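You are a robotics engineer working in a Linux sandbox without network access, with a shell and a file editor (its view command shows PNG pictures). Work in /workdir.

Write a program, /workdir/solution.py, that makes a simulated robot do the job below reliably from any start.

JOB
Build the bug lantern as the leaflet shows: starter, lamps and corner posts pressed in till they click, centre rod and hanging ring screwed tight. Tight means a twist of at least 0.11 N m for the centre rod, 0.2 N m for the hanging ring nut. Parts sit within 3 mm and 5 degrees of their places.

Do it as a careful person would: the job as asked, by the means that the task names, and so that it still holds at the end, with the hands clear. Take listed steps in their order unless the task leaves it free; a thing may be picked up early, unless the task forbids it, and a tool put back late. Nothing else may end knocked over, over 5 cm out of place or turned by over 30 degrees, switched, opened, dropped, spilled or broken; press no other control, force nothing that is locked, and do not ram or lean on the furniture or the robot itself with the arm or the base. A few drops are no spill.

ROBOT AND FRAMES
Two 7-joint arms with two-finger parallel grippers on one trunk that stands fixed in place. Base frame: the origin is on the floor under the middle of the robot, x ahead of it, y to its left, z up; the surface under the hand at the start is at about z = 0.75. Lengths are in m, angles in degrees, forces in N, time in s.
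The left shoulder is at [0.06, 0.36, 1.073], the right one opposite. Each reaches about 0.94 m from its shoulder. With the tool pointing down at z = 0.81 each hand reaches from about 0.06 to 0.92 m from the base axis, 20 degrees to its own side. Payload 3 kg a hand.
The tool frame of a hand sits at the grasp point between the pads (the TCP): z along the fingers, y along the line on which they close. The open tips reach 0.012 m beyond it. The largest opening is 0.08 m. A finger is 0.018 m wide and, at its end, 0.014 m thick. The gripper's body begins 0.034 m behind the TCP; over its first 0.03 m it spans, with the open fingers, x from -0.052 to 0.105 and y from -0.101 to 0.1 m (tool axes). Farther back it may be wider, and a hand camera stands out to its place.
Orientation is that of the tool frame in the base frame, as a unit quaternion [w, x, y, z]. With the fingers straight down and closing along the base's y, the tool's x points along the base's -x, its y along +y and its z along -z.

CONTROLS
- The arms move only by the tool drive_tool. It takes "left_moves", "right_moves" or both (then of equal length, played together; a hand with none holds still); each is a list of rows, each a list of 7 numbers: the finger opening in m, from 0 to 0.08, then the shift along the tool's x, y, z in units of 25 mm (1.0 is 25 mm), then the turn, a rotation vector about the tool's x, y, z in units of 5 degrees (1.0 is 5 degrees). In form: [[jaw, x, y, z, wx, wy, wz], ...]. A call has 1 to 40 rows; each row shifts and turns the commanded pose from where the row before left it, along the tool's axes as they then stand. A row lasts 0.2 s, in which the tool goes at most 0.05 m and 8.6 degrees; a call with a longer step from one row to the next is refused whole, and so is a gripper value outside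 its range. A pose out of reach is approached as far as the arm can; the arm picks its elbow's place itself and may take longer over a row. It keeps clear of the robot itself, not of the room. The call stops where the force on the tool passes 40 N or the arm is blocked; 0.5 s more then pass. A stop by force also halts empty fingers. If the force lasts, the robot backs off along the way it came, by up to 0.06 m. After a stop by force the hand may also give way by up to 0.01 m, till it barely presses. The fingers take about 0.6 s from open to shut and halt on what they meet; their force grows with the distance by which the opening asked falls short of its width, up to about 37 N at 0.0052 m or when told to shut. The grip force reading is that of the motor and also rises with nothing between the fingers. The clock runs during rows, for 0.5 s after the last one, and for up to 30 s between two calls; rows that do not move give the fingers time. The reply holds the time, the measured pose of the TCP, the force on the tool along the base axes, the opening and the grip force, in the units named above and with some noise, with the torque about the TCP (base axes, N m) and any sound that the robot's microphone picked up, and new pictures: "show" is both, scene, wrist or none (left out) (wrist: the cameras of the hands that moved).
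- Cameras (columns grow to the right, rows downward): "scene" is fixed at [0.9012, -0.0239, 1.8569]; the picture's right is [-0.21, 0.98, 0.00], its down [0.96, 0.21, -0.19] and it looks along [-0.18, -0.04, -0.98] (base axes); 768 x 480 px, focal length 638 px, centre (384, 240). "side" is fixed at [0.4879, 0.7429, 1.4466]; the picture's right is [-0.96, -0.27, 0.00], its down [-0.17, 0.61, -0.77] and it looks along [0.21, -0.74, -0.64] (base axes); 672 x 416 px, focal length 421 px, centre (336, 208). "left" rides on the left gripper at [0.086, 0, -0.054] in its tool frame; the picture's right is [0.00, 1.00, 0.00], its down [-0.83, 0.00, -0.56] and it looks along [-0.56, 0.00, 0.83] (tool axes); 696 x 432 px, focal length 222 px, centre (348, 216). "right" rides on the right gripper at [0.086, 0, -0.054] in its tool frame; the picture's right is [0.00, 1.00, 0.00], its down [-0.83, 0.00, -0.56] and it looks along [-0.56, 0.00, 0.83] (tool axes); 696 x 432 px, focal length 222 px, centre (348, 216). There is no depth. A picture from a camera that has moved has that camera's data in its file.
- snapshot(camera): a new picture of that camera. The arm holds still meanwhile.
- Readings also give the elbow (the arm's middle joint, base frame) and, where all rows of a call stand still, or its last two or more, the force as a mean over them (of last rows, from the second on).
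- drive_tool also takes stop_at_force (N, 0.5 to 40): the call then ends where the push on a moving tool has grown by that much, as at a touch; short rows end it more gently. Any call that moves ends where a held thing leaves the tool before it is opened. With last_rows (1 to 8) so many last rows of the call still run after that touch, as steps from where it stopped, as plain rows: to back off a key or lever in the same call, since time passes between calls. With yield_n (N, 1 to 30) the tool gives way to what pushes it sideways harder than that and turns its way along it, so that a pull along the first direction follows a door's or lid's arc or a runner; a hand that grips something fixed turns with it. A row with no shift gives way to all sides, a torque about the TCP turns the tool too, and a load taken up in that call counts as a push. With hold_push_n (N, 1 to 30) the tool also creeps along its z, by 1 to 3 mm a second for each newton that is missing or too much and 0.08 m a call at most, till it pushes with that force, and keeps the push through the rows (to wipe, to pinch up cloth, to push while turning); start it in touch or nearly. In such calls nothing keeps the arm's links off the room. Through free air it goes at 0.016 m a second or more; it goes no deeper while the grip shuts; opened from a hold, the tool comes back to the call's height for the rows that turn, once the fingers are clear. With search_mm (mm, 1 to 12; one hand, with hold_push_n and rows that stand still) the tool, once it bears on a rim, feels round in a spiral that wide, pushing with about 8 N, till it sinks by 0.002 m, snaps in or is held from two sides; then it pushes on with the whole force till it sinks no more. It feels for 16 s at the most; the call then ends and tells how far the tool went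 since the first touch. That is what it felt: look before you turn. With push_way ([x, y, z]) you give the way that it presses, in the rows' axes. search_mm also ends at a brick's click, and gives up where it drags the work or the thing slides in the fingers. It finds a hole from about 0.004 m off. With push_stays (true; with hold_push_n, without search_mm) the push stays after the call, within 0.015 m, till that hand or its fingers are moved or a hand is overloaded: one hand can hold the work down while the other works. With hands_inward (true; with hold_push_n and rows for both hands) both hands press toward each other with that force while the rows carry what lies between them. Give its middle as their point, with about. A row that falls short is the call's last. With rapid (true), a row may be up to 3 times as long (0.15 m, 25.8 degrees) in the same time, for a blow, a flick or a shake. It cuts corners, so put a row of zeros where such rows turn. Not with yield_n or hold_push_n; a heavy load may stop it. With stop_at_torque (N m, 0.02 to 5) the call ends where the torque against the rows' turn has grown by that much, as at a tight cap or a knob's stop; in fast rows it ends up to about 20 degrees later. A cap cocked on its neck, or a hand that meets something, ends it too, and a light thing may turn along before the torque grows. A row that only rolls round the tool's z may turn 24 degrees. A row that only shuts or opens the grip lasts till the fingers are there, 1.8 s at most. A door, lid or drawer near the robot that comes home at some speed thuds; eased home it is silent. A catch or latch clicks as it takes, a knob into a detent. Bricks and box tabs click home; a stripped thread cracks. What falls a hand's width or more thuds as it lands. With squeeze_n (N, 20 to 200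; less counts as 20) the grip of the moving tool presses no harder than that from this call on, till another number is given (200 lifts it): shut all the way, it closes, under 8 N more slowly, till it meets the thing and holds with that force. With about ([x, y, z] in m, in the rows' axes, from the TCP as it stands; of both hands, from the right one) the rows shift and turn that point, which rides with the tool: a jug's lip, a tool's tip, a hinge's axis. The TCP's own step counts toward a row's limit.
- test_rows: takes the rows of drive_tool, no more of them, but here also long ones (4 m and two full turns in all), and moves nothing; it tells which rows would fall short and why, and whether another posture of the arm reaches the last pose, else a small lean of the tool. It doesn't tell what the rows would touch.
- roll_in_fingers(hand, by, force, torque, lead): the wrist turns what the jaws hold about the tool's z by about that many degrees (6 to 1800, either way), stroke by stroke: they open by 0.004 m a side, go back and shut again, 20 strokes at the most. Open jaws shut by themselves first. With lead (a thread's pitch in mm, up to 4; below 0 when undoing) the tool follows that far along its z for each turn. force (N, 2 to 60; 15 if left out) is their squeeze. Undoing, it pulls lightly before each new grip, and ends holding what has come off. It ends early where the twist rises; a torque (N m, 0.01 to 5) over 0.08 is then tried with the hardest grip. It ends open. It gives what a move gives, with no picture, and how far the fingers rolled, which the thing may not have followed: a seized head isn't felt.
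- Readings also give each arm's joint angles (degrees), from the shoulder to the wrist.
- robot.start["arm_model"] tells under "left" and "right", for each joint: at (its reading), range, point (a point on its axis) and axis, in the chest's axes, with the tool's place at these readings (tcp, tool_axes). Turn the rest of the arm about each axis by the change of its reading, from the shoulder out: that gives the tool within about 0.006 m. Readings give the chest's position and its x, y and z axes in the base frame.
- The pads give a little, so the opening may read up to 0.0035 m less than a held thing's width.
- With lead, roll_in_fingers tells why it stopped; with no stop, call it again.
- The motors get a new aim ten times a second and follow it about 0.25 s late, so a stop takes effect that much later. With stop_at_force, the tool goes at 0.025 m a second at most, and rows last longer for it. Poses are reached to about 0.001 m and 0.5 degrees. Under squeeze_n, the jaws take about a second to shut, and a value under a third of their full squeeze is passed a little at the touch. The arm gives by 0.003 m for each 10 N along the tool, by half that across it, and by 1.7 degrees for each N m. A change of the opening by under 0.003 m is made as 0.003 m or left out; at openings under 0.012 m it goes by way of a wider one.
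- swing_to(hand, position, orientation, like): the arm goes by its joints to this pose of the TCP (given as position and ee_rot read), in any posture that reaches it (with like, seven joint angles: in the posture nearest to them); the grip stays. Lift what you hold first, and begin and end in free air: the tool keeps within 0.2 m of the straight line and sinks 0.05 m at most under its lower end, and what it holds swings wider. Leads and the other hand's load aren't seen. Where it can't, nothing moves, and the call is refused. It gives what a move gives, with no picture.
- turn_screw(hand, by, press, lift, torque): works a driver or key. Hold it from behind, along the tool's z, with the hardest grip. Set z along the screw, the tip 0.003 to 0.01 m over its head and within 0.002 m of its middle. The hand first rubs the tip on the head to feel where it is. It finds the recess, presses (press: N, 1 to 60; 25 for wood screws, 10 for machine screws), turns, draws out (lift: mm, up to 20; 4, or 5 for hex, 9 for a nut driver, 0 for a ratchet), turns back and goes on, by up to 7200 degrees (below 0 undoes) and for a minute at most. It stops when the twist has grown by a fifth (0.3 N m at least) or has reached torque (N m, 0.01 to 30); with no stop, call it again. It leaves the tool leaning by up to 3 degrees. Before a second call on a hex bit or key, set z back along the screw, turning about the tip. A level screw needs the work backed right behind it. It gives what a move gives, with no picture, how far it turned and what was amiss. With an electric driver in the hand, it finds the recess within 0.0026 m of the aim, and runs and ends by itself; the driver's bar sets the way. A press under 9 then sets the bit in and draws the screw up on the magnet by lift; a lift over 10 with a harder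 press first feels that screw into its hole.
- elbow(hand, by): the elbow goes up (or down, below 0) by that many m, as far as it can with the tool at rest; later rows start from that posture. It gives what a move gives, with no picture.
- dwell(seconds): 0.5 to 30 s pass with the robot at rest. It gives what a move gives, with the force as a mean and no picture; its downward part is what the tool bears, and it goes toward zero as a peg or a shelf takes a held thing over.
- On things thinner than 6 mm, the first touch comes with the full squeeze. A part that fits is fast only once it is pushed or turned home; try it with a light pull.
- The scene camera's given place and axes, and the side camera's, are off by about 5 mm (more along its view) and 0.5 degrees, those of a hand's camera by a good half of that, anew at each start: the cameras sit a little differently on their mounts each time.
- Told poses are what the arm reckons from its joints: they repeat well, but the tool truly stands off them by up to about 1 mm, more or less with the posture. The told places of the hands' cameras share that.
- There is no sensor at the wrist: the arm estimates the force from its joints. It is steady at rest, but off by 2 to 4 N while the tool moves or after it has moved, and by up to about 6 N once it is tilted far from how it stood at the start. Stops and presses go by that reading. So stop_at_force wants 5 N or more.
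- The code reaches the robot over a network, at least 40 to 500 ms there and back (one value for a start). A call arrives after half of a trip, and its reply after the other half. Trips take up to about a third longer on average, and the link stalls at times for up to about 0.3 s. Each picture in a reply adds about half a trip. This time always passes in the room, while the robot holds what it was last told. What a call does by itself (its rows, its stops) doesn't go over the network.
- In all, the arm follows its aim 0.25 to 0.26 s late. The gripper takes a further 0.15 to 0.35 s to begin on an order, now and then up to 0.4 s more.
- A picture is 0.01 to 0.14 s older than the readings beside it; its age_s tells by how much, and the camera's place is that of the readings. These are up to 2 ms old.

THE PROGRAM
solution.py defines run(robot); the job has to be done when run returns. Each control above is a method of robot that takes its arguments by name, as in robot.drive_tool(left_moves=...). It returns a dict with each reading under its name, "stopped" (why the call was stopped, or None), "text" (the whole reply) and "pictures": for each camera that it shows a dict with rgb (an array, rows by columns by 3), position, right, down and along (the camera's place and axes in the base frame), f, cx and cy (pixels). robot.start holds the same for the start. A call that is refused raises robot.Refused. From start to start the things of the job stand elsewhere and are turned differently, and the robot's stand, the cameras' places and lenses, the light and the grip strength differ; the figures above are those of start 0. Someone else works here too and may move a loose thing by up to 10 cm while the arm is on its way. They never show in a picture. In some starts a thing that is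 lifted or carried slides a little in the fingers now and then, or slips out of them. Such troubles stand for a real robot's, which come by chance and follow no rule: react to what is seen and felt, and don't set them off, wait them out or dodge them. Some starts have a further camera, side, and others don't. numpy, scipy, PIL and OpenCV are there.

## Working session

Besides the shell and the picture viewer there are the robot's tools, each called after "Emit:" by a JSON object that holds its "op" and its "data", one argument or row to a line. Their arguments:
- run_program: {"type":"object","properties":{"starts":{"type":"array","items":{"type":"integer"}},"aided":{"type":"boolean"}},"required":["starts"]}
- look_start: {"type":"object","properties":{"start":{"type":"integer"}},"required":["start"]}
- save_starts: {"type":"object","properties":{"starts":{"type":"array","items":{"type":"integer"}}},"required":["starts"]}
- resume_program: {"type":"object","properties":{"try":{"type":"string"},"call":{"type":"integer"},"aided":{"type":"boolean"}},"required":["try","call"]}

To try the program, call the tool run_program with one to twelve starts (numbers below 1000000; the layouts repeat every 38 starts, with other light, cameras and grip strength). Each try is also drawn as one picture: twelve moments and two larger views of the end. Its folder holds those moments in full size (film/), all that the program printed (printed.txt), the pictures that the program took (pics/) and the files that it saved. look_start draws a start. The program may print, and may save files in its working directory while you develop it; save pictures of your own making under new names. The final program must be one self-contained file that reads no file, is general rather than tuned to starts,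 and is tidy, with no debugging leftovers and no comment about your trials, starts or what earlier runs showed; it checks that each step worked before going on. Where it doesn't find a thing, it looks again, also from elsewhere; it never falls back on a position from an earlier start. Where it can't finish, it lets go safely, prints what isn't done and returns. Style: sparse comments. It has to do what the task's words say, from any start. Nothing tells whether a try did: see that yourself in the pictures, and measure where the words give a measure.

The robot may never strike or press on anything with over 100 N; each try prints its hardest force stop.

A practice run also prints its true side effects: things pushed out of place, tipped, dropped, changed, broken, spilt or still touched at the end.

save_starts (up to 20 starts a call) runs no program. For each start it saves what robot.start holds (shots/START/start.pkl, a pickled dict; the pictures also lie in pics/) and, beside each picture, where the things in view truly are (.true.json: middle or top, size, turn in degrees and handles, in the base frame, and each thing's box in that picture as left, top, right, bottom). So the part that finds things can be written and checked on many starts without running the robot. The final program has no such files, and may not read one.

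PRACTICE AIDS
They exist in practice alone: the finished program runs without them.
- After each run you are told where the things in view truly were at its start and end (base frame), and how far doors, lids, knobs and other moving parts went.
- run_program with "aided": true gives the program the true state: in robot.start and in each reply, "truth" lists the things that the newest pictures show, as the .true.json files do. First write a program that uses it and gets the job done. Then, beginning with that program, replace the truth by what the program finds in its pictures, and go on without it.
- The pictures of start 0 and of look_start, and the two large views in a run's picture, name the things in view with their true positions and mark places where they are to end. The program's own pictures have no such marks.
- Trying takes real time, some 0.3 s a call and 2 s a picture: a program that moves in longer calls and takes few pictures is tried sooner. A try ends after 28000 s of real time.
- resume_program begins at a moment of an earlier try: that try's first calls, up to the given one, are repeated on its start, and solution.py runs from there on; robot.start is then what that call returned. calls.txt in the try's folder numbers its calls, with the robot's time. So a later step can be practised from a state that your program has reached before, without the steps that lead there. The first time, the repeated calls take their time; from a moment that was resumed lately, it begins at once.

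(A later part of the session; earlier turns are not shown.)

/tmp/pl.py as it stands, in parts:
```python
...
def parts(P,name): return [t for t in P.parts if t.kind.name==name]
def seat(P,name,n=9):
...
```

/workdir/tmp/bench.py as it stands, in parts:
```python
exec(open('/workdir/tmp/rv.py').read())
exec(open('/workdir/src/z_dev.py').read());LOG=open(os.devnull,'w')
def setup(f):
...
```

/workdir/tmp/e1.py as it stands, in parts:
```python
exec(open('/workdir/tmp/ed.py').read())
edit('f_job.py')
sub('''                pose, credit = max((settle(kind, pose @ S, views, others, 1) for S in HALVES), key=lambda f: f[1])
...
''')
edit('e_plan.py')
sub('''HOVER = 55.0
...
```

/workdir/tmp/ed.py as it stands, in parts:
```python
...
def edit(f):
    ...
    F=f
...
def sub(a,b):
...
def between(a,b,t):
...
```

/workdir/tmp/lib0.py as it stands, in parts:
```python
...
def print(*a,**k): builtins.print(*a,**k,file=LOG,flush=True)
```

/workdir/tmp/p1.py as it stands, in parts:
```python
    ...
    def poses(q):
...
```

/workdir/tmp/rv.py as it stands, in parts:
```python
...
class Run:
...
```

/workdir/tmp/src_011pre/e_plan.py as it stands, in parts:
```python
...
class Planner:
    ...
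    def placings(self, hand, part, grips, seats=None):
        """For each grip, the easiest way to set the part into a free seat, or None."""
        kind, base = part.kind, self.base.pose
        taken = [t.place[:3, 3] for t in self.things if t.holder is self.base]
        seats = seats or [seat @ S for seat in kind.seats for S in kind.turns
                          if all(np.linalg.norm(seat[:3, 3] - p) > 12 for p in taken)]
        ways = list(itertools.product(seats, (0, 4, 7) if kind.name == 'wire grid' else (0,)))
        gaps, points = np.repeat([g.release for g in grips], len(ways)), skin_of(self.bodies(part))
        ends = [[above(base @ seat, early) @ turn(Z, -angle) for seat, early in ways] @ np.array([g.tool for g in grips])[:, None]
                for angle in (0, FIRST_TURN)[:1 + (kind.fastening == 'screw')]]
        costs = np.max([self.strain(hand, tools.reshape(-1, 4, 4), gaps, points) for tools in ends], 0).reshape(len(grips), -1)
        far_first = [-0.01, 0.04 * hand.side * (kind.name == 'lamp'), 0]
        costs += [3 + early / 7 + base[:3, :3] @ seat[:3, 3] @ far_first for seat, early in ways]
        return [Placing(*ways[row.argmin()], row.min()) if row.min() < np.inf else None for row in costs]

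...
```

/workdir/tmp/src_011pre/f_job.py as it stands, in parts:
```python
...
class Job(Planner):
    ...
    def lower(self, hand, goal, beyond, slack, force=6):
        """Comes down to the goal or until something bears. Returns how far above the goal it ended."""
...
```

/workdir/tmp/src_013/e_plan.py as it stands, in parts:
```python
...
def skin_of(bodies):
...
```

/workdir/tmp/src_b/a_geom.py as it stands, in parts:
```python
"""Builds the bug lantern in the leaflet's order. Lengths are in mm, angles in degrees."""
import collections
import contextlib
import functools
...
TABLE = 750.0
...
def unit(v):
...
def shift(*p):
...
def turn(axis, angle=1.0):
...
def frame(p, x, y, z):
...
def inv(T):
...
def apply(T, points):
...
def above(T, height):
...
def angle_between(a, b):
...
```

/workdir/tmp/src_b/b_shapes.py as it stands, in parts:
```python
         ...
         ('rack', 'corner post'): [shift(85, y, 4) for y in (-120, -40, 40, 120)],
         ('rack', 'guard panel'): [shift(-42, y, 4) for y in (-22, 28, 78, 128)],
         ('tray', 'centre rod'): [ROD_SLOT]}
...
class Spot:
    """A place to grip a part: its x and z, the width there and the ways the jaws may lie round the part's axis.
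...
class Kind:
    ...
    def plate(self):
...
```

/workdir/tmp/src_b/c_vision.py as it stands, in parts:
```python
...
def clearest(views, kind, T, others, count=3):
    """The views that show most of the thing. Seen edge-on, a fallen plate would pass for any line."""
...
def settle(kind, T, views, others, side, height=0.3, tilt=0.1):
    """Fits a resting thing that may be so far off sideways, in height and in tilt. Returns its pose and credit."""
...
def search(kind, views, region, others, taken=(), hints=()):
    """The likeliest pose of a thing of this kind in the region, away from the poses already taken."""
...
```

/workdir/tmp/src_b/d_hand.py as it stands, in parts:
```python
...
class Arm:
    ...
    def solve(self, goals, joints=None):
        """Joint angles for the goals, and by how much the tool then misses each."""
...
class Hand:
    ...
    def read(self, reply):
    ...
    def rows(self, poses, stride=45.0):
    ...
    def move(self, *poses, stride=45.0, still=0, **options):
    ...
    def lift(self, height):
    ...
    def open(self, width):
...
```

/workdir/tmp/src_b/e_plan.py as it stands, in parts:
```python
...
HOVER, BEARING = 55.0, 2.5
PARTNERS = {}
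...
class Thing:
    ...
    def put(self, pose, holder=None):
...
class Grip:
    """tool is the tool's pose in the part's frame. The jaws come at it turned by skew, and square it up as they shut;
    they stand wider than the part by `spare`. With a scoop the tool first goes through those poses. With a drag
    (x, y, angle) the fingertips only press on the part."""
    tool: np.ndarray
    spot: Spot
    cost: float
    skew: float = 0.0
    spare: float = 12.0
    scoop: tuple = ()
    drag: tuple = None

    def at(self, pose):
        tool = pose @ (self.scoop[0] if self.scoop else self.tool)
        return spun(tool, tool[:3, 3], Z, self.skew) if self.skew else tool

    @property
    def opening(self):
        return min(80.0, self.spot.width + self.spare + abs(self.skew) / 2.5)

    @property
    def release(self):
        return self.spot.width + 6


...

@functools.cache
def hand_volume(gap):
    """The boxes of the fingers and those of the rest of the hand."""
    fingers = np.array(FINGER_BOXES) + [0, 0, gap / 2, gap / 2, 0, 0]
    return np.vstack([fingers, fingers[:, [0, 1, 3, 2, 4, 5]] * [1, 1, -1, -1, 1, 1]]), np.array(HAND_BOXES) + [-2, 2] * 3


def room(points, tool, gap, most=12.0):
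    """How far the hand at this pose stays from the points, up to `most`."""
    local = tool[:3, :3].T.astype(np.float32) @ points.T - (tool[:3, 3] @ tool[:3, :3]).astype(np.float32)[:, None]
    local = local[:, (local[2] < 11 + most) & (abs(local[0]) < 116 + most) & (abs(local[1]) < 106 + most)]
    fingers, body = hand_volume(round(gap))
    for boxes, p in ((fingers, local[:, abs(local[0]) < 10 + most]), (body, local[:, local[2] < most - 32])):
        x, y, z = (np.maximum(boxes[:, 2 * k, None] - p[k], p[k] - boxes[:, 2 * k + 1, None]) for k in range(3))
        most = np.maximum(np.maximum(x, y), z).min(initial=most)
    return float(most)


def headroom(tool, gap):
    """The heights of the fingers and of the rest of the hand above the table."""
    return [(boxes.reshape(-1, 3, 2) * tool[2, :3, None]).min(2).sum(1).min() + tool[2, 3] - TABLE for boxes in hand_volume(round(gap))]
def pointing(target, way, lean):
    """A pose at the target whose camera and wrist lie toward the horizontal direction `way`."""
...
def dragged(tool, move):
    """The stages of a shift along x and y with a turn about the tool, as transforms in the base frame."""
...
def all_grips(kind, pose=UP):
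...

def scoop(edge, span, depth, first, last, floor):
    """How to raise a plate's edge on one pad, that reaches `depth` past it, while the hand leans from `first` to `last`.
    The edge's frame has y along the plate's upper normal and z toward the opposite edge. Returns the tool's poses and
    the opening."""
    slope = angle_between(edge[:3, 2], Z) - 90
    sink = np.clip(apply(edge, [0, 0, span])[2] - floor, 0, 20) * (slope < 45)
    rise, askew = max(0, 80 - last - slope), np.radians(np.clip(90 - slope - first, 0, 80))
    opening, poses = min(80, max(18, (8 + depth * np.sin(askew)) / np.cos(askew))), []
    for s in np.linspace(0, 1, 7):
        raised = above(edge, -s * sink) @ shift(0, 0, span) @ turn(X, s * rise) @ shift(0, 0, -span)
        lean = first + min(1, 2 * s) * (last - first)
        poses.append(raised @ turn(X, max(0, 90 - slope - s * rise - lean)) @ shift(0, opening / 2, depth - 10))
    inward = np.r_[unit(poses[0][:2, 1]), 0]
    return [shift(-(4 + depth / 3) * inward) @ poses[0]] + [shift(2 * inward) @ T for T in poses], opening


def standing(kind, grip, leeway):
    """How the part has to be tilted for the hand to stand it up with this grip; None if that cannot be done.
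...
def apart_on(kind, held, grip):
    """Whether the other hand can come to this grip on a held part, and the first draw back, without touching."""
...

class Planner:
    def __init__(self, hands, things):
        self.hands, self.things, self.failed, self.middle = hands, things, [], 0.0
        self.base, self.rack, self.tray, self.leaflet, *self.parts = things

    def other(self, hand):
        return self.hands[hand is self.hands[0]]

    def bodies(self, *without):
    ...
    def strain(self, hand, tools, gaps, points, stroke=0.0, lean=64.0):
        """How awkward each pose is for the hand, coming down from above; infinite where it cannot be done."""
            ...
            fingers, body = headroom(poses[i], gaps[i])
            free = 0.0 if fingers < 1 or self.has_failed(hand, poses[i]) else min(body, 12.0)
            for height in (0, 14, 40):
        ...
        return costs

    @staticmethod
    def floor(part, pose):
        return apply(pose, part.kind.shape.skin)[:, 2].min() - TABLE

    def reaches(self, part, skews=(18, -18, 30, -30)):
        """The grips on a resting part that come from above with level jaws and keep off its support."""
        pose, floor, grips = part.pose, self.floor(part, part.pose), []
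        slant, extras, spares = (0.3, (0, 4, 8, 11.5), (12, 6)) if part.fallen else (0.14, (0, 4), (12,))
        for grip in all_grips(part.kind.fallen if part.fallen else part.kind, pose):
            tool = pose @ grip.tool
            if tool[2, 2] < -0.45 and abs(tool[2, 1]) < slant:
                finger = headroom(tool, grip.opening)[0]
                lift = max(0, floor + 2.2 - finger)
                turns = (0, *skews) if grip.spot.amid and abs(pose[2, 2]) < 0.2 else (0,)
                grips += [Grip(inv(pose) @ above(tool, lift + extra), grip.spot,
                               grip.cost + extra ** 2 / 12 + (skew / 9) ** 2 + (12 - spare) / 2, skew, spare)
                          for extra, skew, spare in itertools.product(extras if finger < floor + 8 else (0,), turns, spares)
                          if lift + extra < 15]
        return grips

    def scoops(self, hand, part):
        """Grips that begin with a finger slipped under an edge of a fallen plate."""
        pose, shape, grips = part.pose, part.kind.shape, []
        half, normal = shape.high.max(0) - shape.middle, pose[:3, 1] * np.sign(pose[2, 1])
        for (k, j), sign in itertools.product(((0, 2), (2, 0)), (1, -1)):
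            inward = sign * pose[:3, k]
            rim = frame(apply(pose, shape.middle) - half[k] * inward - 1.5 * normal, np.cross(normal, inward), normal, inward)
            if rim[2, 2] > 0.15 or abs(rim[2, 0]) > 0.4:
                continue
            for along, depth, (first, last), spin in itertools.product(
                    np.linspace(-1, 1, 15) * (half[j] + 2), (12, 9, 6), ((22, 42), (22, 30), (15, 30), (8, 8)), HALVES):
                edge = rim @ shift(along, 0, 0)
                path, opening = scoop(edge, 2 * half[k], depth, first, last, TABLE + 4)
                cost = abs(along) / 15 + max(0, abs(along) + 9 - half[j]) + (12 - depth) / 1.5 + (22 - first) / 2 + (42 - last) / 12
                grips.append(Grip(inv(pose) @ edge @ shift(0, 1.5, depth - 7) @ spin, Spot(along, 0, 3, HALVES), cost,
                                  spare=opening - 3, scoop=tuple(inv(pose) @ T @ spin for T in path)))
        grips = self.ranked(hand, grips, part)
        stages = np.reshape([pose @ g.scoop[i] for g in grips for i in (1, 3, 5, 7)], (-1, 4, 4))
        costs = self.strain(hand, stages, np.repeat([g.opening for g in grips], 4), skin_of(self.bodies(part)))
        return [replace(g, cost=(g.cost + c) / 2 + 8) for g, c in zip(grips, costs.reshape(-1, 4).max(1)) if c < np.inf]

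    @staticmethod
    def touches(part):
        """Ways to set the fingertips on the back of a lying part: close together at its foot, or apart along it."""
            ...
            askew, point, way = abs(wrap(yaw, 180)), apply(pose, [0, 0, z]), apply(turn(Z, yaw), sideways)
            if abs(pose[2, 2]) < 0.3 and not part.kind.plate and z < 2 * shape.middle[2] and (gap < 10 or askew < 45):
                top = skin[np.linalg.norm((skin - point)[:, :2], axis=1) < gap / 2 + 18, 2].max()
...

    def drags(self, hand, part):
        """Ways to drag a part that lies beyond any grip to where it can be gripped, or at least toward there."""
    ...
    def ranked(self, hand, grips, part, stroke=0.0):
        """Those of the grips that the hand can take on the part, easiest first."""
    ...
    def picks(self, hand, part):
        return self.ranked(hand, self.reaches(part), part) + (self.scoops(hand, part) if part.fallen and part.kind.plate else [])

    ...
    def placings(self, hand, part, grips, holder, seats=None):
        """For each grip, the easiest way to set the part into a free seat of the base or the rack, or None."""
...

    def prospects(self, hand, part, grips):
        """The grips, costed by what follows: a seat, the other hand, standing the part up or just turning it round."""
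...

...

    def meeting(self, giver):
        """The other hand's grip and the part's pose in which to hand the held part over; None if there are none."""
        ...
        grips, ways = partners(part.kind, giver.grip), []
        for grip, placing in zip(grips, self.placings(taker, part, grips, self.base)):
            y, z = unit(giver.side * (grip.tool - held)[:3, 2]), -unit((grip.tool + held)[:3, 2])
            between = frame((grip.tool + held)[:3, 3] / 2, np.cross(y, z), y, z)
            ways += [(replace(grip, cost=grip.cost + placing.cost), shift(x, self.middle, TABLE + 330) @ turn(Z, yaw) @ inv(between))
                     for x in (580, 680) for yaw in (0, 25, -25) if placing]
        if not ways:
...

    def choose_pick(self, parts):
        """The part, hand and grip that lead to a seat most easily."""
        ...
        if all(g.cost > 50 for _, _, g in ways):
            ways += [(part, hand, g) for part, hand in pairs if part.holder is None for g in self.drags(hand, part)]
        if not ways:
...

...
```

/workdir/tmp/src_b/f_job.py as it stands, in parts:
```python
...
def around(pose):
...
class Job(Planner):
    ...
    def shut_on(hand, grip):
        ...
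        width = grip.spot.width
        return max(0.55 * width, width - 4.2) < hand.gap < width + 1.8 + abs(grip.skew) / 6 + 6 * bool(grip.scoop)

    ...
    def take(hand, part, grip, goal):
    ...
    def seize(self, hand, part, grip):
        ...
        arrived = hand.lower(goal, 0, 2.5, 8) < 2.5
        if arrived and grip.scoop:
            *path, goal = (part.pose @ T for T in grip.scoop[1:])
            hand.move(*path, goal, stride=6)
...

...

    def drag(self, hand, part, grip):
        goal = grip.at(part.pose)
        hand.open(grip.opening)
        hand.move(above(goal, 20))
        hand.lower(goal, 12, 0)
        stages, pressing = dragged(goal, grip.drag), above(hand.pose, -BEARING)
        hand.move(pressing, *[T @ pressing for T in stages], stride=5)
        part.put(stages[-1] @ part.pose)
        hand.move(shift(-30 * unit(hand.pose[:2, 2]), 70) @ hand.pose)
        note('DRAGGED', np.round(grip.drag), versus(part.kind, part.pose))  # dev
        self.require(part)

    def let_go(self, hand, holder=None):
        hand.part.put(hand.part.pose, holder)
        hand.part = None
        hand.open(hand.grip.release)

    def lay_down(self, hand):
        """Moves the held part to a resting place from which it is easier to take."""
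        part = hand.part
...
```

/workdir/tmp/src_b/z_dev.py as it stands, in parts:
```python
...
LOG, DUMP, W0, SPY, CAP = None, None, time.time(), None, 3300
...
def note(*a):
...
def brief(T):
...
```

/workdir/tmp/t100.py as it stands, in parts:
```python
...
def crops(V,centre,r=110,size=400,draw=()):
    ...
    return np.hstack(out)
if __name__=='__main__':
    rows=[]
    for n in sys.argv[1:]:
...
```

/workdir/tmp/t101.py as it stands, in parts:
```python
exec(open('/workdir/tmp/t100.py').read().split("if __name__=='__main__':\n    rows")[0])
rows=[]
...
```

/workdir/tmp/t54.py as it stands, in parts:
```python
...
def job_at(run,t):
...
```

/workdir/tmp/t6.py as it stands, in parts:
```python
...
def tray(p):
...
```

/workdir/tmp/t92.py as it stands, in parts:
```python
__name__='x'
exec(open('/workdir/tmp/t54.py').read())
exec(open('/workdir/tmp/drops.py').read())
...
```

```bash
cd /workdir/src; python3 - <<'E'
exec(open('/workdir/tmp/ed.py').read())
edit('e_plan.py')
between("    def scoops(self, hand, part):","    @staticmethod\n    def touches(part):",'''    @staticmethod
    def scoops(part):
        """Grips that begin with a finger slipped under a raised edge of a fallen plate."""
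        pose, shape, grips = part.pose, part.kind.shape, []
        half, normal = shape.high.max(0) - shape.middle, pose[:3, 1] * np.sign(pose[2, 1])
        for (k, j), sign in itertools.product(((0, 2), (2, 0)), (1, -1)):
            inward = sign * pose[:3, k]
            rim = frame(apply(pose, shape.middle) - half[k] * inward - 1.5 * normal, np.cross(normal, inward), normal, inward)
            if rim[2, 2] > 0.15 or abs(rim[2, 0]) > 0.4:
                continue
            for along, depth, (first, last), spin in itertools.product(
                    np.linspace(-1, 1, 15) * (half[j] + 2), (12, 9, 6), ((22, 42), (22, 30), (15, 30), (8, 8)), HALVES):
                edge = rim @ shift(along, 0, 0)
                path, opening = scoop(edge, 2 * half[k], depth, first, last, TABLE + 4)
                cost = abs(along) / 15 + max(0, abs(along) + 9 - half[j]) + (12 - depth) / 1.5 + (22 - first) / 2 + (42 - last) / 12
                grips.append(Grip(inv(pose) @ edge @ shift(0, 1.5, depth - 7) @ spin, Spot(along, 0, 3, HALVES), cost,
                                  spare=opening - 3, scoop=tuple(inv(pose) @ T @ spin for T in path)))
        return grips

    @staticmethod
    def rightings(part):
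        """Grips that come round the side of a leaning plate and push it upright over its lower edge."""
        pose, shape, grips = part.pose, part.kind.shape, []
        half, k = shape.high.max(0) - shape.middle, 2 * (abs(pose[2, 2]) > abs(pose[2, 0]))
        up, normal = pose[:3, k] * np.sign(pose[2, k]), pose[:3, 1] * np.sign(pose[2, 1])
        foot = inv(pose) @ frame(apply(pose, shape.middle) - half[k] * up, np.cross(normal, up), normal, up)
        tilt = np.arctan2(normal[2], up[2])
        if up[2] < 0.5 or abs(pose[2, 2 - k]) > 0.3:
            return grips
        upright, slant = foot @ turn(X, -np.degrees(tilt)), np.tan(tilt)
        for side, lean, height, inset, margin, spin in itertools.product(
                (1, -1), (53, 58, 63), (16, 21, 27, 34, 42), (4, 0, -3), (4, 2), HALVES):
            tool = shift(side * (half[2 - k] - inset), 0, height) @ turn(Y, side * lean) @ turn(X, 180) @ spin
            opening = 8 + 3 / np.cos(tilt) + 26 * slant
            aside = opening / 2 - (height + 12) * slant - 1.5 / np.cos(tilt) - margin
            path = [shift(side * (24 + inset), aside, 0)] + [shift(0, s * aside, 0) for s in np.linspace(1, 0, 7)]
            grips.append(Grip(foot @ tool, Spot(0, 0, 3, HALVES), 1.5 * (4 - margin) + (4 - inset) / 1.5, spare=opening - 3,
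                              scoop=tuple(upright @ T @ tool for T in path)))
        return grips

    def salvages(self, hand, part):
        """Those scoops and rightings for which the hand has room all the way."""
        grips = self.ranked(hand, self.scoops(part) + self.rightings(part), part)
        stages = np.reshape([part.pose @ g.scoop[i] for g in grips for i in (1, 3, 5, 7)], (-1, 4, 4))
        costs = self.strain(hand, stages, np.repeat([g.opening for g in grips], 4), skin_of(self.bodies(part)))
        return [replace(g, cost=(g.cost + c) / 2 + 8) for g, c in zip(grips, costs.reshape(-1, 4).max(1)) if c < np.inf]

''')
sub("(self.scoops(hand, part) if part.fallen","(self.salvages(hand, part) if part.fallen")
edit(None)
E
cd ../tmp; cat > t102.py <<'E'
__name__='x'
exec(open('/workdir/tmp/t54.py').read())
exec(open('/workdir/src/z_dev.py').read());LOG=open(os.devnull,'w')
def topple(J,part,slot,dx,dy,way,yaw):
    w,_,h=part.kind.shape.high.max(0)-part.kind.shape.middle
    F=slot@shift(dx,dy,0)@turn(Z,yaw);P=apply(inv(F),skin_of(J.bodies(part)));P=P[(abs(P[:,0])<w)&(abs(P[:,1])<2*h+5)];P[:,1]*=way
    best=None
    for tilt in np.arange(3,110,1.):
        s,c=np.sin(np.radians(tilt)),np.cos(np.radians(tilt))
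        Q=P[(P[:,1]>-2.4)&(P[:,1]<2*h*s+1.5)]
        low=Q[Q[:,2]<50];tall=Q[Q[:,2]>=50]
        z=max(np.max(low[:,2]-np.maximum(low[:,1],0)*c/s+1.5*s,initial=-4),-4-2*h*c+1.5)
        if len(tall) and (tall[:,2]>z+(tall[:,1]-2)*c/s).any(): break
        cog=z+h*c
        if best and cog>best[0]+.3: break
        if not best or cog<best[0]: best=cog,z,tilt
    return F@shift(0,0,best[1])@turn(X,-way*best[2]),best
def plan(J,part):
    t0=time.process_time()
    try: p,h,g=J.choose_pick([part])
    except Setback as e: return 'NO WAY'
    T=g.at(part.pose);s='%s %s cost %.0f lean %.0f open %.0f at %s'%(h.name[0],'drag' if g.drag else 'plain' if not g.scoop else 'right' if g.spot.x==0 and abs(angle_between(T[:3,2],-Z))>52 else 'scoop',g.cost,angle_between(T[:3,2],-Z),g.opening,g.tool[:3,3])
    if g.drag: return s
    h.pose=part.pose@(g.scoop[-1] if g.scoop else g.tool);J.take(h,part,g,h.pose)
    if J.placings(h,part,[h.grip],J.base)[0]: s+=' direct'
    elif J.meeting(h): s+=' meeting'
    elif J.placings(h,part,[h.grip],J.rack)[0]: s+=' rack'
    else: s+=' STUCK'
    return s+' %.0fs'%(time.process_time()-t0)
def scenes(run):
    R=Run(run);out=[];last=None
    for r,nx in zip(R.rec,R.rec[1:]):
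        for j,((n,T,h),(n2,T2,h2)) in enumerate(zip(r['state'],nx['state'])):
            if n in('wire grid','guard panel') and h=='rack' and h2 in('left','right'): out.append((r['t'],j))
    return out
if sys.argv[1:]:
  rng=np.random.default_rng(int(sys.argv[1]))
  for run in sys.argv[2:]:
    for t,j in scenes(run):
      for way in(1,-1):
        R,i,J=job_at(run,t);J.middle=(J.rack.pose[1,3]+J.tray.pose[1,3])/2;p=J.things[j];slot=p.pose
        dy=rng.choice([0,7*way,-7*way,15*way]);T,b=topple(J,p,slot,rng.uniform(-8,8),dy,way,rng.normal()*2)
        p.put(T);p.fallen=True
        print(run[-4:],p.kind.name[-5:],'slot %4.0f way %2d dy %3d foot %2.0f tilt %3.0f'%((inv(J.rack.pose)@slot)[1,3],way,dy,b[1],b[2]),plan(J,p),flush=True)
E
OMP_NUM_THREADS=1 timeout 570 python3 t102.py 0 015_start1000 015_start1003 015_start1006; cat b1.txt
```

```text
1000  grid slot  -76 way  1 dy  15 foot -4 tilt  13 NO WAY
1000  grid slot  -76 way -1 dy   7 foot  0 tilt   6 l plain cost 11 lean 30 open 15 at [16.  0. 96.] direct 11s
1000  grid slot -126 way  1 dy  -7 foot  0 tilt   3 l plain cost 12 lean 30 open 15 at [16.  0. 96.] direct 5s
1000  grid slot -126 way -1 dy -15 foot  1 tilt  62 NO WAY
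1000 panel slot  -22 way  1 dy   7 foot 17 tilt  21 l scoop cost 19 lean 21 open 18 at [-35.4  -0.  105. ] direct 3s
1000 panel slot  -22 way -1 dy -15 foot 18 tilt  90 l scoop cost 29 lean 22 open 44 at [58. -0. 52.] meeting 7s
1000 panel slot  128 way  1 dy  15 foot 12 tilt  98 l scoop cost 40 lean 11 open 80 at [61.   0.   5.7] meeting 6s
1000 panel slot  128 way -1 dy   0 foot 17 tilt  28 NO WAY
1000 panel slot   28 way  1 dy   7 foot 17 tilt  23 l scoop cost 24 lean 8 open 18 at [-35.4   0.  105. ] direct 2s
1000 panel slot   28 way -1 dy   0 foot 18 tilt  90 l scoop cost 30 lean 22 open 43 at [58.   0.  67.4] meeting 9s
1000 panel slot   78 way  1 dy  15 foot 28 tilt 104 l scoop cost 29 lean 26 open 51 at [-55.    0.   13.4] meeting 7s
1000 panel slot   78 way -1 dy  -7 foot 18 tilt  90 l scoop cost 22 lean 8 open 80 at [-35.4  -0.  105. ] direct 8s
1003  grid slot -126 way  1 dy  15 foot -4 tilt  18 NO WAY
1003  grid slot -126 way -1 dy   7 foot -4 tilt   5 l plain cost 11 lean 30 open 15 at [ 16.   0. 101.] direct 7s
1003  grid slot  -76 way  1 dy   7 foot 17 tilt  26 NO WAY
1003  grid slot  -76 way -1 dy  -7 foot 21 tilt  94 l scoop cost 118 lean 22 open 36 at [-46.   -0.   64.9] STUCK 8s
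1003 panel slot  -22 way  1 dy  -7 foot 17 tilt  30 NO WAY
1003 panel slot  -22 way -1 dy   7 foot -4 tilt   5 l plain cost 6 lean 5 open 15 at [ 37.   0. 100.] direct 5s
1003 panel slot  128 way  1 dy   7 foot 18 tilt 101 l scoop cost 33 lean 18 open 53 at [61.   0.  13.4] meeting 5s
1003 panel slot  128 way -1 dy -15 foot  0 tilt  18 NO WAY
1003 panel slot   78 way  1 dy   7 foot 29 tilt 104 l scoop cost 30 lean 26 open 51 at [-55.   -0.   13.4] meeting 6s
1003 panel slot   78 way -1 dy -15 foot  0 tilt  17 l scoop cost 123 lean 17 open 18 at [-62.  -0.  99.] rack 3s
1003 panel slot   28 way  1 dy  -7 foot  0 tilt   3 l plain cost 7 lean 3 open 15 at [ 37.  -0. 100.] direct 4s
1003 panel slot   28 way -1 dy   0 foot 18 tilt  90 l scoop cost 30 lean 22 open 36 at [61.  -0.  67.4] meeting 9s
1006  grid slot -126 way  1 dy  -7 foot 17 tilt  31 l scoop cost 125 lean 8 open 18 at [-47.   0.  95.] rack 5s
1006  grid slot -126 way -1 dy  -7 foot 17 tilt  72 l scoop cost 120 lean 28 open 36 at [-46.   -0.   42.6] STUCK 7s
1006  grid slot  -76 way  1 dy  15 foot  0 tilt  19 NO WAY
1006  grid slot  -76 way -1 dy   7 foot 18 tilt  90 l scoop cost 118 lean 15 open 64 at [-43.    0.   79.7] STUCK 8s
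1006 panel slot  -22 way  1 dy  -7 foot  8 tilt   3 l plain cost 5 lean 3 open 15 at [ 37.   0. 100.] direct 6s
1006 panel slot  -22 way -1 dy   7 foot 18 tilt  90 l scoop cost 29 lean 22 open 44 at [58. -0. 52.] meeting 7s
1006 panel slot  128 way  1 dy   7 foot 17 tilt 101 l scoop cost 33 lean 18 open 52 at [-61.    0.   13.4] meeting 4s
1006 panel slot  128 way -1 dy -15 foot  0 tilt  17 NO WAY
1006 panel slot   28 way  1 dy   7 foot 17 tilt  23 l scoop cost 24 lean 8 open 18 at [-35.4  -0.  105. ] direct 2s
1006 panel slot   28 way -1 dy   7 foot 18 tilt  90 l scoop cost 30 lean 22 open 37 at [61.  -0.  36.6] meeting 7s
1006 panel slot   78 way  1 dy  15 foot 28 tilt 104 l scoop cost 30 lean 26 open 52 at [55.   0.  13.4] meeting 4s
1006 panel slot   78 way -1 dy -15 foot 18 tilt  90 l scoop cost 20 lean 22 open 36 at [-35.4  -0.  105. ] direct 6s
013_start0_017 rod 0 3/1.00 3/1.00 8s
013_start0_023 grid 4 2/0.68 2/0.66 19s
013_start10_078 panel 19 1/0.91 1/0.92 30s
013_start2_028 grid 0 0/1.18 0/1.25 19s
013_start4_033 post 90 1/1.13 1/1.07 13s
013_start5_017 rod 48 2/1.19 2/1.18 14s
013_start5_043 post 90 1/1.23 1/1.24 12s
013_start6_017 rod 89 1/1.13 1/1.13 10s
```

```bash
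cd /workdir/tmp; sed -i 's/initial=-4),-4-2/initial=0),-4-2/' t102.py; cat > t103.py <<'E'
args=sys.argv[1:] if 'sys' in dir() else None
import sys;args=sys.argv[1:];sys.argv=sys.argv[:1]
exec(open('/workdir/tmp/t102.py').read())
run='015_start1003';S=scenes(run)
for (t,j),way,dy in ((S[1],1,7),(S[2],1,-7)):
    R,i,J=job_at(run,t);p=J.things[j];T,b=topple(J,p,p.pose,0,dy,way,0);p.put(T);p.fallen=True;print(p.kind.name,brief(T))
    G=J.rightings(p);h=J.hands[0];pts=skin_of(J.bodies(p));allp=skin_of(J.bodies())
    print(len(G))
    for g in G:
        P=[T@s for s in g.scoop]
        if P[0][0,2]<0 or P[0][2,0]<0 or g.cost>0 or abs(angle_between(P[0][:3,2],-Z)-58)>2: continue
        jn,miss=h.arm.solve(np.array(P[:2]))
        print(g.tool[:3,3],P[1][:3,3],'open %.0f'%g.opening,'room',['%.1f'%room(allp,P[0],g.opening)]+['%.1f'%room(pts,P[k],g.opening) for k in(1,4,7)],'self %.1f'%room(apply(T,p.kind.shape.skin),P[1],g.opening),np.round(headroom(P[0],g.opening)),miss,jn[1],J.strain(h,np.array(P[:2]),np.full(2,g.opening),pts))
print(h.arm.low,h.arm.high)
E
OMP_NUM_THREADS=1 python3 t103.py
```

```text
wire grid [667.5 309.7 770.2] z[ 0 44 90] yaw -0.3
360
[-41.   0.  16.] [626.5 317.2 786.1] open 24 room ['6.3', '-1.2', '-1.2', '-1.2'] self 3.3 [23. 12.] [125.1 119.7] [  42.5   38.2  -32.   136.6    8.1  -24.  -162.2] [inf inf]
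[-41.   0.  21.] [626.5 319.6 791.1] open 24 room ['6.2', '-2.5', '-1.9', '-1.9'] self 3.9 [28. 17.] [125.9 118.8] [  42.1   37.1  -32.1  137.2    7.2  -24.  -162.3] [inf inf]
[-41.   0.  27.] [626.6 322.6 797.1] open 24 room ['6.2', '-5.4', '-2.2', '-2.2'] self 3.9 [34. 23.] [125.8 117.8] [  43.9   36.8  -37.3  137.8   -4.7  -24.  -152.3] [inf inf]
[-41.   0.  34.] [626.6 326.  804.1] open 24 room ['2.8', '-6.4', '-1.9', '-1.9'] self 3.4 [41. 30.] [123.5 116.2] [  36.7   33.   -28.6  138.4    5.9  -24.  -166.2] [inf inf]
[-41.   0.  42.] [626.6 329.9 812.1] open 24 room ['-1.1', '-3.5', '-2.7', '-1.0'] self 3.5 [49. 38.] [120.9 112.8] [  27.6   31.1  -19.   136.8   12.1  -24.  -175.5] [inf inf]
guard panel [667.  350.8 753.1] z[ 0 14 99] yaw -0.3
360
[-56.  -0.  16.] [611.  353.2 769.1] open 15 room ['-1.9', '-2.0', '-3.0', '-4.1'] self -1.4 [ 6. -5.] [144.6 135.3] [   1.8   31.2    1.   138.4    7.1  -24.  -184.8] [inf inf]
[-56.  -0.  21.] [611.  353.9 774.1] open 15 room ['2.3', '-1.3', '-2.7', '-4.1'] self 1.7 [11. -0.] [143.  133.7] [   2.1   30.4    0.2  138.8    6.   -24.  -183.9] [inf inf]
[-56.  -0.  27.] [611.  354.7 780.1] open 15 room ['7.4', '-0.5', '-1.5', '-1.5'] self 4.3 [17.  6.] [140.8 131.6] [   2.5   29.7   -0.6  139.1    4.7  -24.  -182.9] [inf inf]
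[-56.  -0.  34.] [611.  355.7 787.1] open 15 room ['7.9', '3.9', '3.9', '3.9'] self 3.7 [24. 13.] [138.1 129. ] [   2.6   29.2   -1.2  139.     3.2  -24.  -181.8] [inf inf]
[-56.  -0.  42.] [611.  356.8 795.1] open 15 room ['7.6', '9.2', '9.2', '9.2'] self 3.7 [32. 21.] [135.7 127. ] [  -3.    27.     4.8  140.9    6.4  -24.  -186.4] [inf inf]
[-155.  -90. -155.   34. -155.  -24. -200.] [155.  90. 155. 165. 155. 170. 110.]
```

```bash
cd /workdir/src; python3 - <<'E'
exec(open('/workdir/tmp/ed.py').read())
edit('e_plan.py')
between("    @staticmethod\n    def scoops(part):","    @staticmethod\n    def touches(part):",'''    def passable(self, hand, part, grips):
        """Those of the grips for whose path the hand has room all the way."""
        grips = self.ranked(hand, grips, part)
        stages = np.reshape([part.pose @ T for g in grips for T in g.path[1::2]], (-1, 4, 4))
        costs = self.strain(hand, stages, np.repeat([g.opening for g in grips], 4), skin_of(self.bodies(part)))
        return [replace(g, cost=(g.cost + c) / 2 + 8) for g, c in zip(grips, costs.reshape(-1, 4).max(1)) if c < np.inf]

    def scoops(self, hand, part):
        """Grips that begin with a finger slipped under an edge of a fallen plate."""
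        pose, grips = part.pose, []
        for rim, length, span in rims(part.kind.shape, pose):
            if rim[2, 2] > 0.15 or abs(rim[2, 0]) > 0.6:
                continue
            for along, depth, (first, last), spin in itertools.product(
                    np.linspace(-1, 1, 15) * (length / 2 - 4), (12, 9, 6), ((22, 42), (22, 30), (15, 30), (8, 8)), HALVES):
                edge = rim @ shift(along, 0, 0)
                path, opening = scoop(edge, span, depth, first, last, TABLE + 4)
                cost = abs(along) / 15 + max(0, abs(along) + 9 - length / 2) + (12 - depth) + (22 - first) / 2 + (42 - last) / 12
                grips.append(Grip(inv(pose) @ edge @ shift(0, 1.5, depth - 7) @ spin, Spot(along, 0, 3, HALVES), cost,
                                  spare=opening - 3, path=tuple(inv(pose) @ T @ spin for T in path)))
        return self.passable(hand, part, grips)

    def shoves(self, hand, part):
        """Ways to push a fallen plate along, with a finger at its side, until a corner stands clear."""
        start, points, ways = part.pose, skin_of(self.bodies(part)), []
        for (rim, length, span), distance in itertools.product(rims(part.kind.shape, start), (18, 27, 38)):
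            x, y, z = apply(inv(rim), points).T
            if abs(rim[2, 2]) > 0.2 or ((abs(x) < length / 2 - 3) & (abs(y - 1.5) < 1.2) & (abs(z - span - distance / 2) < distance / 2)).any():
                continue
            way, grips = np.r_[unit(rim[:2, 2]), 0], []
            for along, gap, aside, facing in itertools.product(np.linspace(-0.3, 0.3, 9) * length, (9, 14), (4, -4, 8, -8), (1, -1)):
                tool = pointing(apply(rim, [along, 1.5, 0]) - 14 * way, facing * way, 0) @ shift(0, aside + np.sign(aside) * gap / 2, -4)
                path = tuple(inv(start) @ shift(s * way) @ tool for s in np.linspace(0, distance + 5, 8))
                grips.append(Grip(path[0], Spot(0, 0, gap - 12, HALVES), (tool[2, 3] - TABLE) / 5, path=path, drag=(*distance * way[:2], 0)))
            grips = sorted(self.passable(hand, part, grips), key=lambda g: g.cost)[:1]
            part.put(shift(distance * way) @ start)
            onward = [g.cost for _ in grips for g in self.prospects(hand, part, self.picks(hand, part))]
            ways += [replace(g, cost=g.cost + 40 + min(onward, default=300) / 2) for g in grips]
            part.put(start)
        return ways

''')
sub("(self.salvages(hand, part) if part.fallen","(self.scoops(hand, part) if part.fallen")
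sub('''    they stand wider than the part by `spare`. With a scoop the tool first goes through those poses. With a drag
    (x, y, angle) the fingertips only press on the part."""''','''    they stand wider than the part by `spare`. With a path the tool first goes through those eight poses. With a drag
    (x, y, angle) the fingertips only slide the part along."""''')
sub("    scoop: tuple = ()","    path: tuple = ()")
sub("(self.scoop[0] if self.scoop else self.tool)","(self.path[0] if self.path else self.tool)")
sub('''def scoop(edge, span''','''def rims(shape, pose):
    """For each edge of a plate: a frame at the middle of its underside, with y along the plate's upper normal and z
    toward the opposite edge; its length; and how far off that edge is."""
    half, normal = shape.high.max(0) - shape.middle, pose[:3, 1] * np.sign(pose[2, 1] + 1e-9)
    for k, sign in itertools.product((0, 2), (1, -1)):
        inward = sign * pose[:3, k]
        middle = apply(pose, shape.middle) - half[k] * inward - 1.5 * normal
        yield frame(middle, np.cross(normal, inward), normal, inward), 2 * half[2 - k], 2 * half[k]


def scoop(edge, span''')
sub('''    The edge's frame has y along the plate's upper normal and z toward the opposite edge. Returns the tool's poses and
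    the opening."""''','''    Returns the tool's poses and the opening."""''')
between("@functools.cache\ndef end_grips","class Planner:",'''@functools.cache
def end_grips(kind):
    """The grips from either end. A grid's have to lean, for the hand to clear the rod."""
    ends, most = {S[2, 2] > 0: S for S in kind.turns}.values(), 31 if kind.shape is GRID else 1
    grips = [g for g in all_grips(kind) if angle_between(g.tool[:3, 2], -Z) < most and g.cost < 10]
    return [replace(g, tool=S @ g.tool) for g in grips for S in ends] if kind.long else []


def partners(kind, held, grips):
    """Those of the grips by which the other hand can take over a part that is held from the side."""
    for grip in grips:
        key = grip, *np.round(held.tool[:3] * [10, 10, 10, 0.2]).ravel()
        if key not in PARTNERS:
            PARTNERS[key] = (abs(grip.tool[:3, 2] @ held.tool[:3, 2]) < 0.65 and np.linalg.norm((grip.tool - held.tool)[:3, 3]) > 35
                             and apart_on(kind, held, grip))
        if PARTNERS[key]:
            yield grip


''')
between("    def prospects(self","        for grip, placing in zip(grips, self.placings(taker",'''    def seatable(self, hand, part):
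        """The grips from an end with which the hand can seat the part, and what that costs, easiest first."""
        grips = end_grips(part.kind)
        costs = {g: g.cost + p.cost for g, p in zip(grips, self.placings(hand, part, grips, self.base)) if p}
        return dict(sorted(costs.items(), key=lambda item: item[1])[:40])

    def prospects(self, hand, part, grips):
        """The grips, costed by what follows: a seat, the other hand, a slot, standing the part up or just turning it."""
        def cost(grip, seat, slot):
            if seat and seat.cost < 45:
                return seat.cost
            partner = next(partners(part.kind, grip, seatable), None)
            ways = [seat and seat.cost, partner and 12 + seatable[partner], slot and 20 + slot.cost]
            if not part.kind.plate and standing(part.kind, grip, 2) is not None:
                ways.append(25)
            return min(filter(None, ways), default=50 + angle_between(grip.at(part.pose)[:3, 2], -Z) / 5 + 50 * part.kind.plate)

        astray = part.holder is None or part.pose[2, 2] < 0
        seatable = self.seatable(self.other(hand), part) if astray else {}
        seats, slots = (self.placings(hand, part, grips, holder) for holder in (self.base, self.rack))
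        return [replace(g, cost=g.cost + cost(g, seat, slot)) for g, seat, slot in zip(grips, seats, slots) if seat or astray]

    def meeting(self, giver):
        """The other hand's grip and the part's pose in which to hand the held part over; None if there are none."""
        taker, part, held = self.other(giver), giver.part, giver.grip.tool
        seatable, ways = self.seatable(taker, part), []
''')
sub('''        for grip, placing in zip(grips, self.placings(taker, part, grips, self.base)):
''','''        for grip in partners(part.kind, giver.grip, seatable):
''')
sub("(replace(grip, cost=grip.cost + placing.cost), shift","(replace(grip, cost=seatable[grip]), shift")
sub("for yaw in (0, 25, -25) if placing]","for yaw in (0, 25, -25)]")
sub('''            ways += [(part, hand, g) for part, hand in pairs if part.holder is None for g in self.drags(hand, part)]''',
'''            slides = self.shoves if parts[0].kind.plate else self.drags
            ways += [(part, hand, g) for part, hand in pairs if part.holder is None for g in slides(hand, part)]''')
sub(" and not part.kind.plate and z < 2"," and z < 2")
edit('f_job.py')
sub("6 * bool(grip.scoop)","6 * bool(grip.path)")
sub("arrived and grip.scoop:","arrived and grip.path:")
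sub("for T in grip.scoop[1:])","for T in grip.path[1:])")
between("    def drag(self","        note('DRAGGED'",'''    def drag(self, hand, part, grip):
        goal = grip.at(part.pose)
        stages = dragged(goal, grip.drag)
        hand.open(grip.opening)
        hand.move(above(goal, 45 if grip.path else 20))
        if not grip.path:
            hand.lower(goal, 12, 0)
            pressing = above(hand.pose, -BEARING)
            hand.move(pressing, *[T @ pressing for T in stages], stride=5)
            hand.move(shift(-30 * unit(hand.pose[:2, 2]), 70) @ hand.pose)
        elif hand.lower(goal, 0, 2.5, 8) < 2.5:
            hand.move(part.pose @ grip.path[-1], stop_at_force=12)
            hand.move(shift(-4 * unit(np.array(grip.drag))) @ hand.pose)
            hand.lift(70)
        else:
            hand.lift(70)
            self.failed.append((hand, goal))
        part.put(stages[-1] @ part.pose)
''')
edit('a_geom.py')
sub("import collections\n","")
edit('z_dev.py')
sub("if g.scoop else","if g.path else")
edit(None)
E
grep -n "collections\|\.scoop" *.py; cd ../tmp; sed -i "s/g\.scoop/g.path/g; s/'right' if g.spot.x==0 and abs(angle_between(T\[:3,2\],-Z))>52 else //; s/if g.drag: return s/if g.drag: return s+' %s %.0fs'%(np.round(g.drag),time.process_time()-t0)/" t102.py; OMP_NUM_THREADS=1 timeout 570 python3 t102.py 0 015_start1000 015_start1003 015_start1006 | grep -v plain; cat b1.txt | tail -n +9
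```

```text
e_plan.py:346:        return self.ranked(hand, self.reaches(part), part) + (self.scoops(hand, part) if part.fallen and part.kind.plate else [])
1000  grid slot  -76 way  1 dy  15 foot  0 tilt  20 l drag cost 79 lean 0 open 14 at [-59.    9.   87.5] [38.  1.  0.] 10s
1000  grid slot -126 way -1 dy -15 foot  1 tilt  62 l scoop cost 35 lean 35 open 44 at [-43.   -0.   43.4] meeting 5s
1000 panel slot  -22 way  1 dy   7 foot 17 tilt  21 l scoop cost 20 lean 21 open 18 at [-40.   0. 105.] direct 1s
1000 panel slot  -22 way -1 dy -15 foot 18 tilt  90 l scoop cost 30 lean 22 open 44 at [58. -0. 52.] meeting 5s
1000 panel slot  128 way  1 dy  15 foot 12 tilt  98 l scoop cost 42 lean 11 open 80 at [-61.   0.   4.] meeting 4s
1000 panel slot  128 way -1 dy   0 foot 17 tilt  28 l drag cost 66 lean 0 open 14 at [-74.  -11.3  78.2] [38.  1.  0.] 8s
1000 panel slot   28 way  1 dy   7 foot 17 tilt  23 l scoop cost 25 lean 8 open 18 at [-40.   0. 105.] direct 1s
1000 panel slot   28 way -1 dy   0 foot 18 tilt  90 l scoop cost 31 lean 22 open 44 at [-58.    0.   72.6] meeting 5s
1000 panel slot   78 way  1 dy  15 foot 28 tilt 104 l scoop cost 30 lean 26 open 51 at [55.  -0.  17.7] meeting 4s
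1000 panel slot   78 way -1 dy  -7 foot 18 tilt  90 l scoop cost 23 lean 8 open 80 at [-40.  -0. 102.] direct 5s
1003  grid slot -126 way  1 dy  15 foot  0 tilt  18 l drag cost 77 lean 0 open 14 at [-59.    9.2  87.2] [38. -0.  0.] 17s
1003  grid slot  -76 way  1 dy   7 foot 17 tilt  26 l drag cost 79 lean 0 open 14 at [-59.    8.1  88.4] [38. -0.  0.] 11s
1003  grid slot  -76 way -1 dy  -7 foot 21 tilt  94 l scoop cost 36 lean 22 open 36 at [-46.   -0.   63.1] meeting 6s
1003 panel slot  -22 way  1 dy  -7 foot 17 tilt  30 l drag cost 68 lean 0 open 14 at [-74.  -15.   63.6] [38.  2.  0.] 8s
1003 panel slot  128 way  1 dy   7 foot 18 tilt 101 l scoop cost 35 lean 18 open 53 at [61.   0.  10.9] meeting 3s
1003 panel slot  128 way -1 dy -15 foot  0 tilt  18 l drag cost 65 lean 0 open 14 at [-74.   -9.2  82.7] [38.  2.  0.] 5s
1003 panel slot   78 way  1 dy   7 foot 29 tilt 104 l scoop cost 31 lean 26 open 51 at [-55.   -0.   17.7] meeting 3s
1003 panel slot   78 way -1 dy -15 foot  0 tilt  17 l drag cost 62 lean 0 open 14 at [74.  -9.3 82.5] [-27.   1.   0.] 10s
1003 panel slot   28 way -1 dy   0 foot 18 tilt  90 l scoop cost 32 lean 22 open 43 at [58.  -0.  24.6] meeting 5s
1006  grid slot -126 way  1 dy  -7 foot 17 tilt  31 l drag cost 77 lean 0 open 9 at [-59.  -12.8  62. ] [38.  2.  0.] 21s
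1006  grid slot -126 way -1 dy  -7 foot 17 tilt  72 l scoop cost 35 lean 28 open 36 at [-46.   -0.   43.4] meeting 7s
1006  grid slot  -76 way  1 dy  15 foot  0 tilt  19 l drag cost 81 lean 0 open 14 at [59.   9.1 79.9] [-27.  -1.   0.] 6s
1006  grid slot  -76 way -1 dy   7 foot 18 tilt  90 l scoop cost 36 lean 22 open 36 at [-46.    0.   82.9] meeting 7s
1006 panel slot  -22 way -1 dy   7 foot 18 tilt  90 l scoop cost 30 lean 22 open 44 at [58. -0. 52.] meeting 7s
1006 panel slot  128 way  1 dy   7 foot 17 tilt 101 l scoop cost 35 lean 24 open 37 at [61.   0.  10.9] meeting 4s
1006 panel slot  128 way -1 dy -15 foot  0 tilt  17 l drag cost 77 lean 0 open 14 at [ 74.  -13.1  83.7] [-27.  -2.   0.] 5s
1006 panel slot   28 way  1 dy   7 foot 17 tilt  23 l scoop cost 25 lean 8 open 18 at [-40.  -0. 105.] direct 1s
1006 panel slot   28 way -1 dy   7 foot 18 tilt  90 l scoop cost 31 lean 22 open 44 at [58.  -0.  38.3] meeting 5s
1006 panel slot   78 way  1 dy  15 foot 28 tilt 104 l scoop cost 31 lean 26 open 52 at [55.   0.  10.9] meeting 4s
1006 panel slot   78 way -1 dy -15 foot 18 tilt  90 l scoop cost 21 lean 22 open 36 at [-40.  -0. 105.] direct 6s
013_start6_055 panel 0 2/0.89 2/0.88 28s
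013_start9_017 rod 88 3/0.81 3/0.76 19s
014_start0_018 rod 88 1/0.99 1/1.03 15s
014_start13_056 grid 4 3/0.61 3/0.60 22s
014_start13_061 grid 12 0/0.97 !105/0.46 21s
014_start13_095 post 96 1/1.26 1/1.24 8s
014_start13_114 panel 27 1/0.99 1/0.98 14s
014_start14_061 lamp 92 1/0.96 1/0.96 17s
014_start14_098 lamp 92 3/1.08 2/1.05 17s
```

```bash
cd /workdir/tmp; cat > t104.py <<'E'
exec(open('/workdir/tmp/t100.py').read().split("if __name__=='__main__':\n    rows")[0])
c,J,p,V=setup(f'/workdir/tmp/cases/{sys.argv[1]}.pkl');kind=p.kind.fallen;O=J.bodies(p);taken=[t.pose for t in J.all(kind.name) if t is not p];rows=[]
for _ in range(int(sys.argv[2])):
    T,cr=search(kind,V,around(p.pose),O,taken,[p.pose]);e=np.linalg.norm(apply(T,kind.shape.middle)-c['centre'])
    print('%.0f %.2f'%(e,cr),[V.index(v) for v in clearest(V,kind,T,O)],np.round([settle(kind,T,[v],O,.5)[1] for v in V],2),brief(T),flush=True)
    if e>6: rows.append(crops(V,c['centre'],150,draw=[(apply(T,kind.shape.edges[::3,0]),(0,0,255))]))
if rows: cv2.imwrite('a.jpg',np.vstack(rows[:2]))
E
OMP_NUM_THREADS=1 python3 t104.py 014_start13_061 8
```

```text
0 0.91 [1, 0, 3] [0.8 0.9 1.  0.8] [705.8 153.8 762.8] z[20  0 98] yaw -0.5
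0 0.90 [1, 3, 0] [0.8 0.9 1.  0.7] [705.8 153.7 762.8] z[20  0 98] yaw -0.5
107 0.81 [0, 1] [0.5 0.6 1.  1.3] [641.4 180.3 796.7] z[  1 100   3] yaw 170.6
0 0.92 [1, 3, 0] [0.8 1.  1.1 0.7] [705.7 153.7 762.8] z[20  0 98] yaw -0.5
0 0.87 [2, 0, 1] [0.7 1.  1.  0.7] [705.8 153.5 762.9] z[20  0 98] yaw 179.4
0 0.88 [0, 2, 1] [0.7 1.  1.1 0.8] [705.6 153.9 763.2] z[20  0 98] yaw 179.4
161 0.80 [2, 0, 1] [1.  0.9 0.8 0.7] [679.1 354.7 768.8] z[   0 -100    4] yaw 0.0
0 0.92 [1, 3, 0] [0.8 0.9 1.1 0.7] [705.7 153.7 762.8] z[20  0 98] yaw -0.5
```

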